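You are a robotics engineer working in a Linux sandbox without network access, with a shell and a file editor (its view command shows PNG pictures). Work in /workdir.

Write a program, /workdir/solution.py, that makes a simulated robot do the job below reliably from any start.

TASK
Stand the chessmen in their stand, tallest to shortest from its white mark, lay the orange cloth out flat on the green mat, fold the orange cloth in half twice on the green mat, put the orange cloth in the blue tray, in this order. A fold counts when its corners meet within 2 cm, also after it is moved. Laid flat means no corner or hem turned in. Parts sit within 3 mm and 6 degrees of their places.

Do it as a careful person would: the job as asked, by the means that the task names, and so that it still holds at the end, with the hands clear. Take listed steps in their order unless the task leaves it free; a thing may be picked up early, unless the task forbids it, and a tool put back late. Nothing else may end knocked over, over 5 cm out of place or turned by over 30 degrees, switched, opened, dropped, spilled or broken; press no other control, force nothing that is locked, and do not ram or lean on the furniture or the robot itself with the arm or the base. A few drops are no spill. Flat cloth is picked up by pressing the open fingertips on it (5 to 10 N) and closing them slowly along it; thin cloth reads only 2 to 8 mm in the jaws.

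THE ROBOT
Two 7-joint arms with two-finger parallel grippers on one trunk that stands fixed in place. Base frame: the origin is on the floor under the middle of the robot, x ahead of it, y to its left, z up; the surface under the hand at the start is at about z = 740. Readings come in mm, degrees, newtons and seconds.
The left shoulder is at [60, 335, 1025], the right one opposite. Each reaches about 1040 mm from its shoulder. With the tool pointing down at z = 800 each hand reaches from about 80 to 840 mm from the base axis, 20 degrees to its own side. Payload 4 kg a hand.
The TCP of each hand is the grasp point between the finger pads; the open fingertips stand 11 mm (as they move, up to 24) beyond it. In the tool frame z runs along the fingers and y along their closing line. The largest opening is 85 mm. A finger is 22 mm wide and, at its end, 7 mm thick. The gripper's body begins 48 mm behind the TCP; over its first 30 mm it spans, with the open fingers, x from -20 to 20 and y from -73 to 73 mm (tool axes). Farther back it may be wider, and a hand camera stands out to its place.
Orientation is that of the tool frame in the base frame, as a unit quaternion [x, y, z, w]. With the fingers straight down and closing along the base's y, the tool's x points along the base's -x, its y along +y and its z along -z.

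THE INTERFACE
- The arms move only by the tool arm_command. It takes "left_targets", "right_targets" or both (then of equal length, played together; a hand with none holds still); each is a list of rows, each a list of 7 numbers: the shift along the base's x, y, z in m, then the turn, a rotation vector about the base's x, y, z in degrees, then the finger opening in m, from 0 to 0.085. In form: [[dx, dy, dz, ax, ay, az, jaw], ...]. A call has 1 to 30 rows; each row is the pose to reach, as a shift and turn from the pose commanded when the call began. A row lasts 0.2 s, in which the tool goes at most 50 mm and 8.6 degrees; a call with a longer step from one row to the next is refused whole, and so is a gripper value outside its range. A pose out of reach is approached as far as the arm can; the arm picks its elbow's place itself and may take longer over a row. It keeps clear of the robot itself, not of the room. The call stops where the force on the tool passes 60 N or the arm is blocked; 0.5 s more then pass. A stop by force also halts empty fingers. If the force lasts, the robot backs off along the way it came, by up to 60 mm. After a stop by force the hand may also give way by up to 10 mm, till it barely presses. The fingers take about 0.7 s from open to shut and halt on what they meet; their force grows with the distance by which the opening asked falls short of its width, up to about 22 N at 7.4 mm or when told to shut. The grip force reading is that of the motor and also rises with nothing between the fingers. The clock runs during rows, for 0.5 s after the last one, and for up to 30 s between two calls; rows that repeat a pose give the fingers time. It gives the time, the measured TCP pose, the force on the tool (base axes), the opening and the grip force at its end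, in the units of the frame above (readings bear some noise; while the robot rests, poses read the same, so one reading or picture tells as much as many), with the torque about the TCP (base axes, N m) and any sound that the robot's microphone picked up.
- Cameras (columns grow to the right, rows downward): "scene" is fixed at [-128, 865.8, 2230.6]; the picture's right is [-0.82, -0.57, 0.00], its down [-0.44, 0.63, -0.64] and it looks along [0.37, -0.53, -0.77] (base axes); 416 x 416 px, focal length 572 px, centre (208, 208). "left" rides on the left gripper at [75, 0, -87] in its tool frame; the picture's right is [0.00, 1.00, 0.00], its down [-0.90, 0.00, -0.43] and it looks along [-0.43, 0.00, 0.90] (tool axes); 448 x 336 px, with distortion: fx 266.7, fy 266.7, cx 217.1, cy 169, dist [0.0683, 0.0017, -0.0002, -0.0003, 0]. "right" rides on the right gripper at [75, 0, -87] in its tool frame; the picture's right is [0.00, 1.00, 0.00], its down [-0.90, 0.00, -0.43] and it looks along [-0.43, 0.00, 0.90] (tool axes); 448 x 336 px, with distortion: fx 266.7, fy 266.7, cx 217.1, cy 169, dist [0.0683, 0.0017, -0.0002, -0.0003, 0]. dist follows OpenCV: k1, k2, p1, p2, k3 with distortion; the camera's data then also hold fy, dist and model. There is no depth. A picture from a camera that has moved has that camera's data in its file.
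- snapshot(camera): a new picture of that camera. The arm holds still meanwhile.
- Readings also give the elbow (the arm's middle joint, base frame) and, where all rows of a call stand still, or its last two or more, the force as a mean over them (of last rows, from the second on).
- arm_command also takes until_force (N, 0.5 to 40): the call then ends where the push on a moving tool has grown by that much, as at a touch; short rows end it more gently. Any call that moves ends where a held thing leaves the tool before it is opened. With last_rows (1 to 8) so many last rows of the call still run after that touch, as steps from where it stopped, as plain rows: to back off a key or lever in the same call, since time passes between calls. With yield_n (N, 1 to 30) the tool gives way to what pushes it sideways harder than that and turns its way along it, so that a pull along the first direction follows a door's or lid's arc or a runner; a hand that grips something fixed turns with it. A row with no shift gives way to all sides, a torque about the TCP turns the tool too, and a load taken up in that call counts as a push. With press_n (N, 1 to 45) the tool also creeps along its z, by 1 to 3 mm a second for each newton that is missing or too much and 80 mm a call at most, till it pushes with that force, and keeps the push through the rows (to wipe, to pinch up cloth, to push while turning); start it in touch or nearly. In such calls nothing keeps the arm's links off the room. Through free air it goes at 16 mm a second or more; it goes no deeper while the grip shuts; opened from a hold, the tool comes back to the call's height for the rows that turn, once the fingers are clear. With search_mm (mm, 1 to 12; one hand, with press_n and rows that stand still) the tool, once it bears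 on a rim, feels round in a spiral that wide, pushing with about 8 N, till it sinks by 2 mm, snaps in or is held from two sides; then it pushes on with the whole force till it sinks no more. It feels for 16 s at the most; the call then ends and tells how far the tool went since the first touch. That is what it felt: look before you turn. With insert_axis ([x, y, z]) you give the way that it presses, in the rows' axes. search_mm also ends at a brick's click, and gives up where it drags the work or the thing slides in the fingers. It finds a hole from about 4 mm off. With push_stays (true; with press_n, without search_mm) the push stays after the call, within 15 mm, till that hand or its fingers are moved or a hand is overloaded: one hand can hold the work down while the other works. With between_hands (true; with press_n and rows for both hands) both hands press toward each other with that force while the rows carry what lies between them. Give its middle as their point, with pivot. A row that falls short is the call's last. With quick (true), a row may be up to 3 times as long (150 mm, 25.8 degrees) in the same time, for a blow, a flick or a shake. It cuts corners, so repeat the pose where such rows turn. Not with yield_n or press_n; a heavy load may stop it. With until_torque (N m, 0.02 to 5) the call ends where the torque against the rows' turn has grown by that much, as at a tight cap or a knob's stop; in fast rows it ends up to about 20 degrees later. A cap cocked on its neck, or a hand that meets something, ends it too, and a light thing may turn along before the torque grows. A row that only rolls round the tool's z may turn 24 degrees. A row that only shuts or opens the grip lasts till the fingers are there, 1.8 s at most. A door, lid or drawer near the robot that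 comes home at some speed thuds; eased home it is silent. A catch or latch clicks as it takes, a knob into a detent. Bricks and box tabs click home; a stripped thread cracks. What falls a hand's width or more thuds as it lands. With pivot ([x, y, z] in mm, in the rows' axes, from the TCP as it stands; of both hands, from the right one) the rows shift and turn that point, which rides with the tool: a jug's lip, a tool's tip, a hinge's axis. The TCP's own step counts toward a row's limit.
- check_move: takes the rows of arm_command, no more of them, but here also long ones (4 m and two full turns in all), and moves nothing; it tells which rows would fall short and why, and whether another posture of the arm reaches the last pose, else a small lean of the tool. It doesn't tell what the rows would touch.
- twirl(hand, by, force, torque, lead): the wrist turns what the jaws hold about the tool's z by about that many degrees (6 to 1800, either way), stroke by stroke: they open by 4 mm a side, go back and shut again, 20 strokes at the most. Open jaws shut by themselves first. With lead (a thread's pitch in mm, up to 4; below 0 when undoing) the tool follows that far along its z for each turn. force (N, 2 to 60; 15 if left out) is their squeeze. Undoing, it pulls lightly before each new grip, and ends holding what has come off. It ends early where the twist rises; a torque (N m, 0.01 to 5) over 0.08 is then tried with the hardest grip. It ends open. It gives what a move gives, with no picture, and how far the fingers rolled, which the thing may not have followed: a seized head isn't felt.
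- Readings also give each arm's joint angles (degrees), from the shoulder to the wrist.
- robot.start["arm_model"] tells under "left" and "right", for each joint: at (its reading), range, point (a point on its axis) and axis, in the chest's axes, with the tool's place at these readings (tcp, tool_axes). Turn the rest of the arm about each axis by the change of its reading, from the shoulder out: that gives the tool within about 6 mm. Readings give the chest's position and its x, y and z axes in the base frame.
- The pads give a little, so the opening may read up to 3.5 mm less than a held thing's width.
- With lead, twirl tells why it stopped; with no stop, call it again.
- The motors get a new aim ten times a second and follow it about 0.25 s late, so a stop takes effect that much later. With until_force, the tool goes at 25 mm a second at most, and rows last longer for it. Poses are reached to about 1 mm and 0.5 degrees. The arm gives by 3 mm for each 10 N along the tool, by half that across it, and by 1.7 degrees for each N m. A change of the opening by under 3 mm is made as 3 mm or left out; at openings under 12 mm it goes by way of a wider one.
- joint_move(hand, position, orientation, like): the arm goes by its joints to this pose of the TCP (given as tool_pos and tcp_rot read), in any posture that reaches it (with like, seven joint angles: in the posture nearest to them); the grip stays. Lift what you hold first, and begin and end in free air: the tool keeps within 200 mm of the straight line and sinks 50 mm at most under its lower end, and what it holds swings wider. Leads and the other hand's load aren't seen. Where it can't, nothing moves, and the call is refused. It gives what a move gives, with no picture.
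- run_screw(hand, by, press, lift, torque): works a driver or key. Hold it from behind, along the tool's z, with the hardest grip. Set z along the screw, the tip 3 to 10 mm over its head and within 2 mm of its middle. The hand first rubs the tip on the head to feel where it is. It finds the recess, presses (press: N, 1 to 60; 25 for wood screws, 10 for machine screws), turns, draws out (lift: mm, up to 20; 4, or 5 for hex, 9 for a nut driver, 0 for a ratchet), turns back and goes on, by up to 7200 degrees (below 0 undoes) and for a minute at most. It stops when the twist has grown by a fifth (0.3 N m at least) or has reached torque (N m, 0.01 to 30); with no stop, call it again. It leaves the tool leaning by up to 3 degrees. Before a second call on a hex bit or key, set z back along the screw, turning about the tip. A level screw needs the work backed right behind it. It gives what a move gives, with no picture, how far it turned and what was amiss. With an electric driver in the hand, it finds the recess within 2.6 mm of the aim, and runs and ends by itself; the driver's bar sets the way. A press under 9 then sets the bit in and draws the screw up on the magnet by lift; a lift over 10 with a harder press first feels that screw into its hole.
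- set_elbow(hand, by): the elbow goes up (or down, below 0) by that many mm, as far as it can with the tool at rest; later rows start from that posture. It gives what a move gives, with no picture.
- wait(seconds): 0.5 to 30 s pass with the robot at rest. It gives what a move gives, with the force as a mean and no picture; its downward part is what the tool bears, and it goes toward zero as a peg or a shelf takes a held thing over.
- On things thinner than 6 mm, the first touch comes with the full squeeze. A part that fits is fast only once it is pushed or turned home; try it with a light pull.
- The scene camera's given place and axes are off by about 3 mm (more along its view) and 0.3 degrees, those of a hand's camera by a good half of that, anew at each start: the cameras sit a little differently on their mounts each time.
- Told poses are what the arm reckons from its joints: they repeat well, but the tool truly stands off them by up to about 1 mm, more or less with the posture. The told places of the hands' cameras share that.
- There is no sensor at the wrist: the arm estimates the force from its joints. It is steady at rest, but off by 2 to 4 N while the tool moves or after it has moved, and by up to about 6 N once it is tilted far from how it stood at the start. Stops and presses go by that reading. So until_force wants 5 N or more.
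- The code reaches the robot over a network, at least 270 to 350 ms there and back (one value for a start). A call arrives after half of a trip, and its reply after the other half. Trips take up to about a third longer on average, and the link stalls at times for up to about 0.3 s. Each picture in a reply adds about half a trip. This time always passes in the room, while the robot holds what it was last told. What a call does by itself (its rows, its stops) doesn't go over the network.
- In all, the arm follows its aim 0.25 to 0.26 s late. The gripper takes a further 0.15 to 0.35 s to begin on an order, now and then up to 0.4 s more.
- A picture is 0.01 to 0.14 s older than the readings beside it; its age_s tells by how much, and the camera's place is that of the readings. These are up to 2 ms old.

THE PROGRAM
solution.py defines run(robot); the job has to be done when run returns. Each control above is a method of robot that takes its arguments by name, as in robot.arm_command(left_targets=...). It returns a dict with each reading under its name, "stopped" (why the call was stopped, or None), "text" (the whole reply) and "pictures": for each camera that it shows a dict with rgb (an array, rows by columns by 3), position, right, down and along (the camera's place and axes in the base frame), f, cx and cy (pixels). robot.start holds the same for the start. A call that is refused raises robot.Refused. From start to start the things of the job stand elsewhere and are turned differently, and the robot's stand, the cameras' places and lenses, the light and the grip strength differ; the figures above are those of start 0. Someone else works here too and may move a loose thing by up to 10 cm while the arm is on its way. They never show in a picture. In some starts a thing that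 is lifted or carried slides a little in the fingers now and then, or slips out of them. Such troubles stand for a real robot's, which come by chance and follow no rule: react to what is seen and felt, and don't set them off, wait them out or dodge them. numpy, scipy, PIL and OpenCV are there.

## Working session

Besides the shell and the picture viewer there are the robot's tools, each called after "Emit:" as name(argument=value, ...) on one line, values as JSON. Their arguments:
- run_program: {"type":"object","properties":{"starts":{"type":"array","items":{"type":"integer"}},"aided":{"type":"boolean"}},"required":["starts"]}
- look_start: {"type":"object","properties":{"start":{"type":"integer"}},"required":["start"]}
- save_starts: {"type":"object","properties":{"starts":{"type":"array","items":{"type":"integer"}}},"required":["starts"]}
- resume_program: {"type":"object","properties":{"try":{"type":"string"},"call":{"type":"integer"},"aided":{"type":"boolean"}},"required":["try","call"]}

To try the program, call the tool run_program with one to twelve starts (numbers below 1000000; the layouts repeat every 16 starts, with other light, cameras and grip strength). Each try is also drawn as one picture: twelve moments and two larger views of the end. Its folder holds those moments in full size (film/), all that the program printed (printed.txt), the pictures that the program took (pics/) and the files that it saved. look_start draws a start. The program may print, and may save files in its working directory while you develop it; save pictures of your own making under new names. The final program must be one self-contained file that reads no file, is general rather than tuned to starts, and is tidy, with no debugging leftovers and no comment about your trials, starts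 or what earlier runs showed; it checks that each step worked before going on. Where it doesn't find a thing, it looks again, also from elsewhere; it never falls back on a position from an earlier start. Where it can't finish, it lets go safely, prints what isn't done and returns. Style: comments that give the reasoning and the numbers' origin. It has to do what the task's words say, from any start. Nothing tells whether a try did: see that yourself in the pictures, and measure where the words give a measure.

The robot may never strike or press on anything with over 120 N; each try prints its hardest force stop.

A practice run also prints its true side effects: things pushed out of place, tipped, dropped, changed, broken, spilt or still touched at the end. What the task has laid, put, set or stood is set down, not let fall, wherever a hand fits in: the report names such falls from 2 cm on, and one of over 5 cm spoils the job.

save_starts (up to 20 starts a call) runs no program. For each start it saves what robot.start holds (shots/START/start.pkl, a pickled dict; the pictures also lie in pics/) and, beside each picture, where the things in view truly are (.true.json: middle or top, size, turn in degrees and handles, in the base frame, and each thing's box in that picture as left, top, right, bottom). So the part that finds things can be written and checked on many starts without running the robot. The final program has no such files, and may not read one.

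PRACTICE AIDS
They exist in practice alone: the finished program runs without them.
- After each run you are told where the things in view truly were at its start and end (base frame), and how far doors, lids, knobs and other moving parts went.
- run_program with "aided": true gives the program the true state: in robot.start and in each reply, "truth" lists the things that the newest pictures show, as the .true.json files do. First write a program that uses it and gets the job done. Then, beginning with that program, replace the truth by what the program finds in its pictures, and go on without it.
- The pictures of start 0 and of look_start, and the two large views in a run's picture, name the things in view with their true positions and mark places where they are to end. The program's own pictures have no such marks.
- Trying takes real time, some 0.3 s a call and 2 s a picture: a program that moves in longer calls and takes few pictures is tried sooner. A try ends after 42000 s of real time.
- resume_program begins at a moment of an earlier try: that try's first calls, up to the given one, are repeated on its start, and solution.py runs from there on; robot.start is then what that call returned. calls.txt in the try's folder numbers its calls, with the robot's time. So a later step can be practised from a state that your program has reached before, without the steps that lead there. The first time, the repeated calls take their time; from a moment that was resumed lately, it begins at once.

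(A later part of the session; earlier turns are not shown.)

View /workdir/dev/v.png

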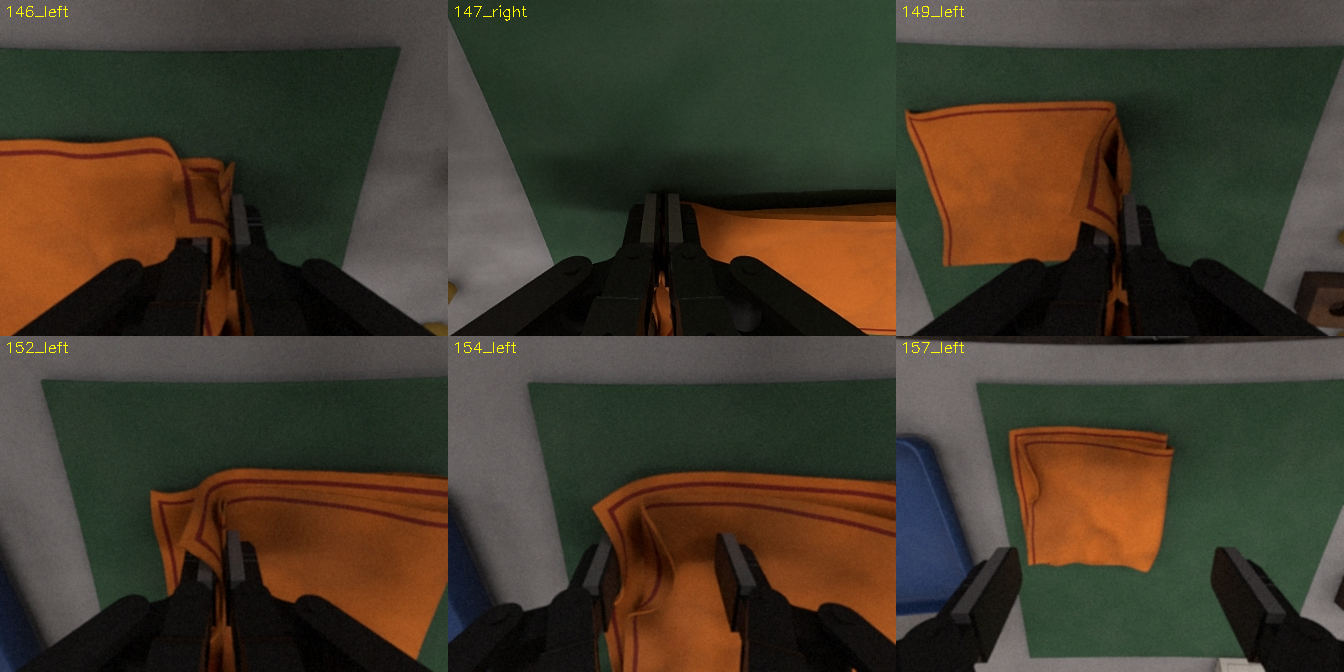

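```bash
cd /workdir && ls . dev dev/parts runs && cat dev/parts/10_motion.py
```

```text
.:
dev
pics
runs
shots
solution.py
start0

dev:
kin.py
last.sh
m_left.png
m_right.png
m_scene.png
mont.py
parts
tile.py
truth.py
v.png

dev/parts:
10_motion.py
base0.py
dbg.py
exp1.py

runs:
002_start0
003_start0
004_start0
005_start0
006_start0
007_start0
008_start0
009_start0
010_start0
011_start0
012_start0
013_start0
014_start0
015_start0
016_start0
017_start0
018_start0
019_start0
020_start0
import math

import cv2
import numpy as np
from scipy import ndimage, optimize
from scipy.spatial.transform import Rotation

HANDS = ("left", "right")
SIDE = {"left": 1, "right": -1}             # sign of y on a hand's own side
OTHER = {"left": "right", "right": "left"}

# ---- The robot, from its description (mm, degrees, newtons)
SHOULDER = {"left": np.array([60.0, 335.0, 1025.0]), "right": np.array([60.0, -335.0, 1025.0])}
UPPER_ARM, FOREARM, WRIST_TO_TCP = 420.0, 315.0, 310.0      # lengths in the arm model
REACH = 726.0                               # shoulder to wrist, a little short of the straight arm
CAMERA_AT = np.array([75.0, 0.0, -87.0])    # a hand's camera in its tool frame
DOWN = np.diag([-1.0, 1.0, -1.0])           # fingers down, camera toward the robot: yaw 0
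OPEN = 85.0


class GiveUp(Exception):
    """A step can't be finished; the text says what isn't done."""


def unit(v):
    v = np.asarray(v, float)
    return v / max(np.linalg.norm(v), 1e-9)


def norm(v):
    return float(np.linalg.norm(v))


def heading(v):
    return math.degrees(math.atan2(v[1], v[0]))


def toward(degrees):
    return np.array([math.cos(math.radians(degrees)), math.sin(math.radians(degrees))])


def across(v):
    """v turned a quarter to the left."""
    return np.array([-v[1], v[0]])


def wrap(degrees, period=360.0):
    return (degrees + period / 2) % period - period / 2


def tip_length(jaw):
    """How far the fingertips stand beyond the TCP: they swing on an arc from 11 mm (open) to 24."""
    return 24.0 - 60.0 + math.sqrt(60.0 ** 2 - (jaw / 2 - 5.0) ** 2)


class Pose:
    """A hand's place, yaw (not wrapped), lean (the way the wrist leans, in degrees) and opening."""

    def __init__(self, p, yaw, lean=(0.0, 0.0), jaw=OPEN):
        self.p, self.yaw = np.array(p, float), float(yaw)
        self.lean, self.jaw = np.array(lean, float), float(jaw)

    def but(self, p=None, yaw=None, lean=None, jaw=None, by=(0.0, 0.0, 0.0)):
        return Pose((self.p if p is None else np.array(p, float)) + by, self.yaw if yaw is None else yaw,
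                    self.lean if lean is None else lean, self.jaw if jaw is None else jaw)

    @property
    def axes(self):
        tip = Rotation.from_rotvec([-self.lean[1], self.lean[0], 0.0], degrees=True)
        return (tip * Rotation.from_euler("z", self.yaw, degrees=True)).as_matrix() @ DOWN

    @property
    def wrist(self):
        return self.p - self.axes[:, 2] * WRIST_TO_TCP

    @property
    def tips(self):
        """The point between the fingertips, at the height of their lowest edge (a finger is 22 mm wide)."""
        axes = self.axes
        drop = 11.0 * abs(axes[2, 0]) + self.jaw / 2 * abs(axes[2, 1])
        return self.p + axes[:, 2] * tip_length(self.jaw) - [0.0, 0.0, drop]

    def with_tips(self, xy, z):
        return self.but(by=np.array([xy[0], xy[1], z]) - self.tips)


def yaw_range(hand, xy):
    """The last joint is at its end when the camera points back along the forearm: keep 12 degrees off that.
    The elbow stands outward, which turns the forearm inward by 10 degrees or more."""
    forearm = heading(np.asarray(xy[:2]) - SHOULDER[hand][:2]) - 10.0 * SIDE[hand]
    return (forearm + 12.0, forearm + 320.0) if hand == "left" else (forearm - 320.0, forearm - 12.0)


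def yaw_for(hand, xy, camera_way):
    """The yaw within the last joint's range that puts the camera most nearly that way from the fingers."""
    low, high = yaw_range(hand, xy)
    middle = (low + high) / 2
    return float(np.clip(middle + wrap(heading(camera_way) - 180.0 - middle), low, high))


def yaws_closing_along(hand, xy, line):
    """The one or two yaws within the last joint's range at which the fingers close along that line."""
    low, high = yaw_range(hand, xy)
    first = low + (heading(line) - 90.0 - low) % 180.0
    return [yaw for yaw in (first, first + 180.0) if yaw <= high]


def strain(hand, pose):
    """Above 0 where a pose is out of reach (mm), or bends the wrist too far back (5 to the degree)."""
    arm = pose.wrist - SHOULDER[hand]
    length = norm(arm)
    cosine = (length ** 2 + FOREARM ** 2 - UPPER_ARM ** 2) / (2 * length * FOREARM)
    # The forearm lies below the line to the wrist by up to that angle; by half of it with the elbow outward.
    rise = math.asin(arm[2] / length) - 0.5 * math.acos(np.clip(cosine, -1.0, 1.0))
    forearm = np.append(unit(arm[:2]) * math.cos(rise), math.sin(rise))
    bend = math.degrees(math.acos(np.clip(forearm @ pose.axes[:, 2], -1.0, 1.0)))
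    return max(length - REACH, 5.0 * (bend - 110.0))


def in_reach(hand, pose, level_jaws=False, most=60):
    """The pose, leaned toward the shoulder as far as the reach needs; the fingertips keep their place.
    With level_jaws it leans only about the closing line, so that both fingers still touch a top."""
    way = unit((SHOULDER[hand] - pose.p)[:2])
    if level_jaws:
        side = toward(pose.yaw)
        way = side if side @ way > 0 else -side
    tips, tried = pose.tips, []
    for angle in range(0, most + 1):
        leaned = pose.but(lean=pose.lean + way * angle).with_tips(tips[:2], tips[2])
        if strain(hand, leaned) <= 0:
            return leaned
        tried.append(leaned)
    return min(tried, key=lambda leaned: strain(hand, leaned))


class Arms:
    """Moves the hands along waypoints and keeps the newest readings."""

    def __init__(self, robot):
        self.robot = robot
        self.read = dict(robot.start)
        self.jaw = {hand: OPEN if self.width(hand) > 80 else self.width(hand) for hand in HANDS}

    def note(self, reply):
        self.read.update(reply)
        return reply["stopped"]

    def width(self, hand):
        return self.read[hand + "_width"]

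    def force(self, hand):
        return np.array(self.read[hand + "_wrist_force"])

    def pose(self, hand):
        axes = Rotation.from_quat(self.read[hand + "_tcp_rot"]).as_matrix()
        up = -axes[:, 2]
        lean = unit(up[:2]) * math.degrees(math.acos(np.clip(up[2], -1.0, 1.0)))
        level = Pose((0, 0, 0), 0.0, lean).axes.T @ axes
        yaw = -heading(level[:2, 0])
        # The last joint reads 180 where the camera points back along the forearm: that unwraps the yaw.
        forearm = heading(np.array(self.read[hand + "_tool_pos"]) - self.read[hand + "_elbow"])
        rough = forearm + SIDE[hand] * (180.0 - self.read[hand + "_joint angles"][6])
        return Pose(self.read[hand + "_tool_pos"], rough + wrap(yaw - rough), lean, self.jaw[hand])

    def follow(self, ways, step=45.0, rest=0, **options):
        """Plays {hand: [waypoints]} together, in rows of at most step mm and 8 degrees.
        Gives why it was stopped, or None."""
        poses = {hand: [self.pose(hand)] for hand in ways}
        for goals in zip(*ways.values()):
            pairs = [(poses[hand][-1], goal) for hand, goal in zip(ways, goals)]
            count = max(math.ceil(max(norm(b.p - a.p) / step, 1e-6,
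                                      math.hypot(b.yaw - a.yaw, norm(b.lean - a.lean)) / 7.5)) for a, b in pairs)
            for hand, (a, b) in zip(ways, pairs):
                poses[hand] += [Pose(a.p + (b.p - a.p) * f, a.yaw + (b.yaw - a.yaw) * f,
                                     a.lean + (b.lean - a.lean) * f, b.jaw) for f in np.arange(1, count + 1) / count]
        poses = {hand: way[1:] + way[-1:] * rest for hand, way in poses.items()}
        # 22 rows turn by less than half a turn, so that a row's rotation vector is never ambiguous.
        for first in range(0, len(next(iter(poses.values()))), 22):
            rows = {}
            for hand, way in poses.items():
                now = self.pose(hand)
                rows[hand + "_targets"] = [
                    [*((pose.p - now.p) / 1000), *Rotation.from_matrix(pose.axes @ now.axes.T).as_rotvec(degrees=True),
                     pose.jaw / 1000] for pose in way[first:first + 22]]
                self.jaw[hand] = way[first:first + 22][-1].jaw
            stopped = self.note(self.robot.arm_command(**rows, **options))
            if stopped:
                return stopped
        return None

    def move(self, hand, *way, **options):
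        return self.follow({hand: list(way)}, **options)

    def shift(self, steps, **options):
        """Plain rows {hand: [(dx, dy, dz, opening)]} in mm from the commanded pose, which keeps a push up."""
        rows = {hand + "_targets": [[x / 1000, y / 1000, z / 1000, 0.0, 0.0, 0.0, jaw / 1000] for x, y, z, jaw in way]
                for hand, way in steps.items()}
        for hand, way in steps.items():
            self.jaw[hand] = way[-1][3]
        return self.note(self.robot.arm_command(**rows, **options))
```

```bash
cd /workdir && cat dev/parts/dbg.py dev/parts/exp1.py && sed -n '/^def run/,$p' solution.py && cat dev/truth.py dev/last.sh dev/tile.py
```

```text
import time, pickle
T0=time.time()
def things(rep,name): return [t for t in rep.get('truth',[]) if name in t['name']]
def tcloth(a):
    t=things(a.read,'cloth'); return t[0] if t else None
def tcorners(a): return np.array(tcloth(a)['own_corners'])
def show(a,tag,*hands):
    r=a.read; c=tcloth(a); s=f"{tag} t{r['clock']:.0f} "
    for h in hands: s+=f"{h[0]} {[round(v) for v in r[h+'_tool_pos']]} F{r[h+'_wrist_force']} w{r[h+'_width']}/{r[h+'_finger_force']} "
    if c: s+=f"| {[[round(v) for v in k] for k in c['own_corners']]} top{c['top_z']:.0f} {c['lies_open']}"
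    print(s.replace(', ',','))
    for l in r['text'].split('\n'):
        if not l.startswith(('left_','right_','chest','clock','taken')) and 'joints allow' not in l: print('    >',l[:170])
def snap(a,h):
    r=a.robot.snapshot(camera=h); a.read['truth']=r.get('truth',[]); return r['pictures'][h]
def sweep(a,G,op=45,out=8,z=744,press=10,n=3):
    """G: hand -> (edge point, inward, Pose)"""
    a.follow({h:[P.but(jaw=op).with_tips(e+u*(op/2-out),z+60)] for h,(e,u,P) in G.items()}); show(a,'above',*G)
    a.follow({h:[P.but(jaw=op).with_tips(e+u*(op/2-out),z+2)] for h,(e,u,P) in G.items()},step=20)
    a.shift({h:[(0,0,0,op)]*3 for h in G},press_n=press); show(a,'touch',*G)
    js=list(np.linspace(op,0,n+1)[1:])+[0,0,0,0]
    a.shift({h:[(*(u*(op-j)/2),tip_length(j)-tip_length(op),j) for j in js] for h,(e,u,P) in G.items()}); show(a,'closed',*G)
    return {h:a.pose(h).tips[:2] for h in G}
def run(robot):
    a=Arms(robot); snap(a,'left'); u=np.array([0,-1.]); X=np.array([1.,0])
    print(a.pose('left').yaw,a.pose('right').yaw)
    G={'left':(np.array([402,72.]),u,Pose((0,0,0),0,-u*2.5)),'right':(np.array([505,70.]),u,Pose((0,0,0),-180,-u*2+X*12))}
    a.follow({'left':[Pose((400,100,950),0,jaw=45)],'right':[Pose((560,-200,950),-180,jaw=45)]})
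    P=sweep(a,G); print(a.read['left_joint angles'],a.read['right_joint angles'],a.pose('left').yaw,a.pose('right').yaw); snap(a,'left'); snap(a,'right')
    T={'left':np.array([404,-220+38.]),'right':np.array([505,-220+38.])}
    def w(fs): return {h:[G[h][2].but(jaw=0).with_tips(P[h]+(T[h]-P[h])*f,z) for f,z in fs] for h in G}
    a.follow(w([(0.05,766),(0.4,850)]),step=25); show(a,'mid',*G); snap(a,'left')
    a.follow(w([(0.6,850),(0.93,775),(1,754)]),step=25); show(a,'over',*G); snap(a,'left')
    a.follow({h:[a.pose(h).but(by=[0,-20,0],jaw=45)] for h in G},rest=3); show(a,'open',*G); snap(a,'left')
    a.follow({h:[a.pose(h).but(by=[0,-15,10]),a.pose(h).but(by=[0,-15,100])] for h in G},step=20); show(a,'up',*G)
    a.follow({'left':[Pose((400,-140,920),0)],'right':[Pose((560,-400,1000),-120)]}); snap(a,'left'); show(a,'end')
import json,pickle,sys
for i in range(16):
    s=pickle.load(open(f'shots/{i}/start.pkl','rb'))
    print('==',i,'L',s['left_tool_pos'],'R',s['right_tool_pos'],'chest',s['chest position'], 'scene',s['pictures']['scene']['position'])
    seen={}
    for c in ['scene','left','right']:
        for t in json.load(open(f'shots/{i}/pics/000_{c}.true.json'))['things']:
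            k=(t['name'],tuple(t.get('centre',t.get('top'))))
            seen[k]=t
    men=[]
    for k,t in seen.items():
        if t['name']=='orange cloth':
            print('  cloth',[int(v) for v in t['centre']],'top',t['top_z'],'open',t['lies_open'])
        elif t['size'][0]<30: men.append(f"{t['name']} {[int(v) for v in t['centre'][:2]]} h{t['size'][2]:.0f} d{t['size'][0]:.0f} t{t['tilt']}")
        else: print('  ',t['name'],[int(v) for v in k[1]],[int(v) for v in t['size']],t['yaw'])
    print('  ','; '.join(men))
#!/bin/bash
# last.sh n cols scale [run]
r=${4:-$(ls -d runs/* | tail -1)}
python3 dev/tile.py dev/v.png ${2:-4} ${3:-1} $(ls $r/pics/*.png | tail -n $1)
echo $r; tail -n 3 $r/calls.txt | tr '\n' ';'
import sys,cv2,numpy as np,os
# tile.py out cols scale files...
out,cols,sc=sys.argv[1],int(sys.argv[2]),float(sys.argv[3])
ims=[]
for f in sys.argv[4:]:
    im=cv2.imread(f); im=cv2.resize(im,None,fx=sc,fy=sc,interpolation=cv2.INTER_CUBIC if sc>1 else cv2.INTER_AREA)
    cv2.putText(im,os.path.basename(f)[:-4],(4,16),0,0.5,(0,255,255),1); ims.append(im)
H=max(i.shape[0] for i in ims); W=max(i.shape[1] for i in ims)
rows=(len(ims)+cols-1)//cols
o=np.zeros((rows*H,cols*W,3),np.uint8)
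for k,i in enumerate(ims): o[k//cols*H:k//cols*H+i.shape[0],k%cols*W:k%cols*W+i.shape[1]]=i
cv2.imwrite(out,o)
```

```bash
cd /workdir && python3 dev/truth.py && cat shots/0/pics/000_scene.true.json | head -c 3000
```

```text
== 0 L [433.6, 153.1, 1074.2] R [494.9, -224.7, 1031.8] chest [-0.1, 0.1, 1024.8] scene [-128.   865.8 2230.6]
   walnut display stand [554, 265, 750] [260, 52, 20] -87.0
  cloth [748, -397, 759] top 802.0 open 0.31
   green mat [512, -80, 744] [356, 356] 90.0
   blue tray [482, -406, 744] [188, 188] 93.0
   blue tray [482, -406, 752] [200, 200, 25] -87.0
   chessmen leaflet [786, 220, 873] [420, 193, 265] -90.0
   brass king [433, 175] h80 d20 t0; brass queen [381, 147] h69 d20 t0; brass bishop [622, 198] h60 d20 t0; brass rook [492, 254] h50 d20 t0; brass pawn [489, 160] h42 d20 t0; brass pawn [449, 334] h42 d20 t0
== 1 L [534.2, 101.4, 983.8] R [444.4, -312.8, 1036.3] chest [0.0, 0.1, 1024.9] scene [ 102.1 -558.4 1677.1]
   walnut display stand [588, 250, 750] [260, 52, 20] -93.0
  cloth [746, -413, 760] top 816.0 open 0.29
   green mat [562, -130, 744] [356, 356] 90.0
   blue tray [492, -479, 744] [188, 188] 97.0
   blue tray [492, -479, 752] [200, 200, 25] -83.0
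   chessmen leaflet [836, 170, 873] [420, 193, 265] -90.0
   brass king [432, 146] h80 d20 t0; brass queen [446, 99] h69 d20 t0; brass bishop [511, 252] h60 d20 t0; brass rook [691, 120] h50 d20 t0; brass pawn [395, 243] h42 d20 t0; brass pawn [639, 93] h42 d20 t0
== 2 L [480.0, 255.3, 1011.1] R [431.4, -159.4, 1055.0] chest [-0.1, 0.0, 1024.6] scene [ -37.4  878.1 1857. ]
   walnut display stand [564, 392, 750] [260, 52, 20] -107.0
  cloth [726, -320, 758] top 806.0 open 0.32
   green mat [512, 20, 744] [356, 356] 90.0
   blue tray [431, -339, 744] [188, 188] 94.0
   blue tray [431, -339, 752] [200, 200, 25] -86.0
   chessmen leaflet [786, 320, 873] [420, 193, 265] -90.0
   brass king [429, 331] h80 d20 t0; brass queen [379, 227] h69 d20 t0; brass bishop [470, 264] h60 d20 t0; brass rook [381, 334] h50 d20 t0; brass pawn [333, 231] h42 d20 t0; brass pawn [425, 479] h42 d20 t0
== 3 L [470.6, 271.9, 1003.9] R [447.4, -106.8, 1039.1] chest [0.0, -0.0, 1024.8] scene [-539.4 1219.5 1772.1]
   walnut display stand [556, 436, 750] [260, 52, 20] 88.0
  cloth [663, -273, 756] top 808.0 open 0.38
   green mat [462, 70, 744] [356, 356] 90.0
   blue tray [413, -266, 744] [188, 188] 76.0
   chessmen leaflet [736, 370, 873] [420, 193, 265] -90.0
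   blue tray [413, -266, 752] [200, 200, 25] -104.0
   brass king [423, 389] h80 d20 t0; brass queen [491, 298] h69 d20 t0; brass bishop [433, 323] h60 d20 t0; brass rook [494, 459] h50 d20 t0; brass pawn [385, 316] h42 d20 t0; brass pawn [375, 395] h42 d20 t0
== 4 L [491.0, 233.2, 1048.8] R [486.5, -241.8, 1039.0] chest [0.2, -0.0, 1024.9] scene [-238.   977.  2146.7]
   walnut display stand [528, 311, 750] [260, 52, 20] -90.0
  cloth [715, -356, 758] top 804.0 open 0.32
   green mat [512, -30, 744] [356, 356] 90.0
   blue tray [466, -359, 744] [188, 188] 103.0
   blue tray [466, -359, 752] [200, 200, 25] -77.0
   chessmen leaflet [786, 270, 873] [420, 193, 265] -90.0
   brass king [463, 319] h80 d20 t0; brass queen [442, 188] h69 d20 t0; brass bishop [415, 465] h60 d20 t0; brass rook [634, 236] h50 d20 t0; brass pawn [340, 376] h42 d20 t0; brass pawn [399, 210] h42 d20 t0
== 5 L [495.4, 295.8, 1032.3] R [519.9, -157.1, 993.3] chest [0.1, -0.2, 1024.8] scene [ -69.3 -540.  2039.6]
   walnut display stand [575, 412, 750] [260, 52, 20] 126.0
  cloth [680, -332, 759] top 804.0 open 0.33
   green mat [512, 20, 744] [356, 356] 90.0
   blue tray [443, -307, 744] [188, 188] 103.0
   blue tray [443, -307, 752] [200, 200, 25] -77.0
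   chessmen leaflet [786, 320, 873] [420, 193, 265] -90.0
   brass king [404, 340] h80 d20 t0; brass queen [375, 219] h69 d20 t0; brass bishop [447, 363] h60 d20 t0; brass rook [355, 346] h50 d20 t0; brass pawn [415, 408] h42 d20 t0; brass pawn [352, 430] h42 d20 t0
== 6 L [495.1, 223.9, 1038.6] R [517.7, -166.2, 1038.0] chest [0.0, -0.0, 1024.8] scene [ 247.3 -179.1 1809.6]
   walnut display stand [638, 326, 750] [260, 52, 20] -91.0
  cloth [808, -363, 758] top 810.0 open 0.34
   green mat [612, -30, 744] [356, 356] 90.0
   blue tray [559, -392, 744] [188, 188] 71.0
   blue tray [559, -392, 752] [200, 200, 25] -109.0
   chessmen leaflet [886, 270, 873] [420, 193, 265] -90.0
   brass king [523, 222] h80 d20 t0; brass queen [444, 397] h69 d20 t0; brass bishop [724, 190] h60 d20 t0; brass rook [546, 325] h50 d20 t0; brass pawn [461, 261] h42 d20 t0; brass pawn [699, 392] h42 d20 t0
== 7 L [485.1, 244.6, 1032.7] R [476.5, -262.3, 1057.3] chest [0.0, -0.0, 1024.7] scene [ -12.3 -284.  2205.5]
   walnut display stand [632, 274, 750] [260, 52, 20] 83.0
  cloth [754, -445, 756] top 792.0 open 0.35
   green mat [512, -80, 744] [356, 356] 90.0
   blue tray [448, -380, 744] [188, 188] 88.0
   blue tray [448, -380, 752] [200, 200, 25] -92.0
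   chessmen leaflet [786, 220, 873] [420, 193, 265] -90.0
   brass king [460, 176] h80 d20 t0; brass queen [510, 408] h69 d20 t0; brass bishop [389, 122] h60 d20 t0; brass rook [338, 299] h50 d20 t0; brass pawn [520, 131] h42 d20 t0; brass pawn [480, 282] h42 d20 t0
== 8 L [538.9, 321.0, 988.6] R [531.9, -112.7, 1023.5] chest [-0.1, 0.1, 1024.8] scene [ -32.3  -13.8 2181.8]
   walnut display stand [565, 350, 750] [260, 52, 20] -91.0
  cloth [697, -311, 758] top 801.0 open 0.28
   green mat [512, 20, 744] [356, 356] 90.0
   blue tray [438, -330, 744] [188, 188] 98.0
   chessmen leaflet [786, 320, 873] [420, 193, 265] -90.0
   blue tray [438, -330, 752] [200, 200, 25] -82.0
   brass king [379, 285] h80 d20 t0; brass queen [363, 244] h69 d20 t0; brass bishop [420, 310] h60 d20 t0; brass rook [359, 373] h50 d20 t0; brass pawn [475, 353] h42 d20 t0; brass pawn [467, 489] h42 d20 t0
== 9 L [478.6, 257.9, 1004.3] R [453.7, -72.9, 1038.5] chest [0.0, 0.1, 1024.9] scene [  39.2  983.6 1806.4]
   walnut display stand [566, 415, 750] [260, 52, 20] -94.0
  cloth [705, -274, 758] top 806.0 open 0.29
   green mat [512, 70, 744] [356, 356] 90.0
   blue tray [437, -260, 744] [188, 188] 95.0
   blue tray [437, -260, 752] [200, 200, 25] -85.0
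   chessmen leaflet [786, 370, 873] [420, 193, 265] -90.0
   brass king [338, 311] h80 d20 t0; brass queen [385, 500] h69 d20 t0; brass bishop [388, 269] h60 d20 t0; brass rook [436, 280] h50 d20 t0; brass pawn [430, 342] h42 d20 t0; brass pawn [488, 267] h42 d20 t0
== 10 L [443.6, 120.6, 1078.6] R [489.8, -235.6, 1036.2] chest [0.1, -0.0, 1024.9] scene [ 178.9  699.4 1451. ]
   walnut display stand [637, 288, 750] [260, 52, 20] -81.0
  cloth [835, -335, 758] top 812.0 open 0.35
   green mat [612, -80, 744] [356, 356] 90.0
   blue tray [556, -390, 744] [188, 188] 85.0
   blue tray [556, -390, 752] [200, 200, 25] -95.0
   brass king [475, 138] h80 d20 t0; brass queen [476, 380] h69 d20 t0; brass bishop [550, 230] h60 d20 t0; brass rook [550, 143] h50 d20 t0; brass pawn [481, 196] h42 d20 t0; brass pawn [460, 331] h42 d20 t0
== 11 L [424.0, 178.0, 1088.6] R [433.4, -153.0, 1084.6] chest [-0.0, 0.0, 1024.8] scene [ 135.6  269.6 2155.6]
   walnut display stand [603, 321, 750] [260, 52, 20] -92.0
  cloth [775, -300, 757] top 804.0 open 0.32
   green mat [562, -30, 744] [356, 356] 90.0
   blue tray [511, -360, 744] [188, 188] 94.0
   blue tray [511, -360, 752] [200, 200, 25] -86.0
   brass king [528, 257] h80 d20 t0; brass queen [675, 309] h69 d20 t0; brass bishop [497, 357] h60 d20 t0; brass rook [509, 404] h50 d20 t0; brass pawn [488, 209] h42 d20 t0; brass pawn [432, 379] h42 d20 t0
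== 12 L [477.6, 259.2, 1037.7] R [489.0, -237.2, 982.3] chest [-0.2, -0.1, 1024.8] scene [ 104.5  785.5 1947.8]
   walnut display stand [620, 334, 750] [260, 52, 20] 80.0
  cloth [741, -383, 756] top 790.0 open 0.31
   green mat [512, -30, 744] [356, 356] 90.0
   blue tray [436, -352, 744] [188, 188] 84.0
   blue tray [436, -352, 752] [200, 200, 25] -96.0
   chessmen leaflet [786, 270, 873] [420, 193, 265] -90.0
   brass king [417, 270] h80 d20 t0; brass queen [460, 439] h69 d20 t0; brass bishop [423, 177] h60 d20 t0; brass rook [510, 330] h50 d20 t0; brass pawn [344, 212] h42 d20 t0; brass pawn [513, 195] h42 d20 t0
== 13 L [447.9, 103.7, 1089.3] R [542.1, -364.7, 1004.5] chest [0.0, 0.0, 1024.9] scene [ 104.2  717.7 1414.4]
   walnut display stand [526, 282, 750] [260, 52, 20] -90.0
  cloth [657, -364, 759] top 811.0 open 0.26
   green mat [462, -80, 744] [356, 356] 90.0
   blue tray [425, -435, 744] [188, 188] 82.0
   blue tray [425, -435, 752] [200, 200, 25] -98.0
   chessmen leaflet [736, 220, 873] [420, 193, 265] -90.0
   brass king [452, 253] h80 d20 t0; brass queen [369, 173] h69 d20 t0; brass bishop [319, 184] h60 d20 t0; brass rook [377, 296] h50 d20 t0; brass pawn [384, 125] h42 d20 t0; brass pawn [346, 224] h42 d20 t0
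== 14 L [436.4, 324.6, 1073.4] R [533.4, -105.6, 1003.6] chest [-0.1, 0.0, 1024.7] scene [-331.  1731.2 2199.2]
   walnut display stand [583, 457, 750] [260, 52, 20] 78.0
  cloth [818, -307, 757] top 790.0 open 0.32
   green mat [562, 20, 744] [356, 356] 90.0
   blue tray [508, -329, 744] [188, 188] 73.0
   blue tray [508, -329, 752] [200, 200, 25] -107.0
   brass king [429, 284] h80 d20 t0; brass queen [639, 286] h69 d20 t0; brass bishop [485, 311] h60 d20 t0; brass rook [464, 428] h50 d20 t0; brass pawn [605, 216] h42 d20 t0; brass pawn [437, 513] h42 d20 t0
== 15 L [507.9, 194.7, 1014.5] R [469.6, -274.2, 1027.7] chest [-0.0, -0.1, 1024.7] scene [-569.6 1342.6 2228.7]
   walnut display stand [581, 255, 750] [260, 52, 20] -86.0
  cloth [749, -473, 758] top 800.0 open 0.28
   green mat [562, -130, 744] [356, 356] 90.0
   blue tray [511, -456, 744] [188, 188] 79.0
   blue tray [511, -456, 752] [200, 200, 25] -101.0
   chessmen leaflet [836, 170, 873] [420, 193, 265] -90.0
   brass king [513, 174] h80 d20 t0; brass queen [508, 242] h69 d20 t0; brass bishop [392, 238] h60 d20 t0; brass rook [653, 248] h50 d20 t0; brass pawn [641, 90] h42 d20 t0; brass pawn [410, 285] h42 d20 t0
{"time_s": 0.0, "things": [{"name": "walnut display stand", "centre": [554.0, 265.0, 750.0], "size": [260.0, 52.0, 20.0], "yaw": -87.0, "tilt": 0, "foot_top_z": [740.0, 760.0], "box": [100, 263, 167, 339]}, {"name": "brass king", "centre": [433.0, 175.0, 780.0], "size": [20.0, 20.0, 80.0], "yaw": -81.0, "tilt": 0, "foot_top_z": [740.0, 820.0], "box": [182, 285, 189, 303]}, {"name": "brass queen", "centre": [381.0, 147.0, 775.0], "size": [20.0, 20.0, 69.0], "yaw": 129.0, "tilt": 0, "foot_top_z": [740.0, 809.0], "box": [202, 288, 208, 304]}, {"name": "brass bishop", "centre": [622.0, 198.0, 770.0], "size":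 [20.0, 20.0, 60.0], "yaw": -60.0, "tilt": 0, "foot_top_z": [740.0, 800.0], "box": [128, 264, 135, 278]}, {"name": "brass rook", "centre": [492.0, 254.0, 765.0], "size": [20.0, 20.0, 50.0], "yaw": 3.0, "tilt": 0, "foot_top_z": [740.0, 790.0], "box": [149, 298, 157, 312]}, {"name": "brass pawn", "centre": [489.0, 160.0, 761.0], "size": [20.0, 20.0, 42.0], "yaw": -56.0, "tilt": 0, "foot_top_z": [740.0, 782.0], "box": [170, 279, 177, 290]}, {"name": "brass pawn", "centre": [449.0, 334.0, 761.0], "size": [20.0, 20.0, 42.0], "yaw": 17.0, "tilt": 0, "foot_top_z": [740.0, 782.0], "box": [144, 329, 151, 340]}, {"name": "orange cloth", "centre": [748.0, -397.0, 759.0], "corners": [[652.0, -370.0, 759.0], [669.0, -449.0, 754.0], [879.0, -420.0, 741.0], [846.0, -327.0, 771.0]], "top_z": 802.0, "own_corners": [[668.0, -360.0, 741.0], [669.0, -449.0, 754.0], [839.0, -386.0, 751.0], [753.0, -307.0, 746.0]], "lies_open": 0.31, "box": [206, 129, 232, 163]}, {"name": "green mat", "top": [512.0, -80.0, 744.0], "size": [356.0, 356.0], "yaw": 90.0}, {"name": "blue tray", "top": [482.0, -406.0, 744.0], "size": [188.0, 188.0], "yaw": 93.0}, {"name": "blue tray", "centre": [482.0, -406.0, 752.0], "size": [200.0, 200.0, 25.0], "yaw": -87.0, "tilt": 0, "foot_top_z": [740.0, 765.0], "box": [234, 145, 308, 204]}, {"name": "chessmen leaflet", "centre": [786.0, 220.0, 873.0], "size": [420.0, 193.0, 265.0], "yaw": -90.0, "tilt": 0, "foot_top_z": [740.0, 1005.0], "box": [2, 150, 152, 318]}]}
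```

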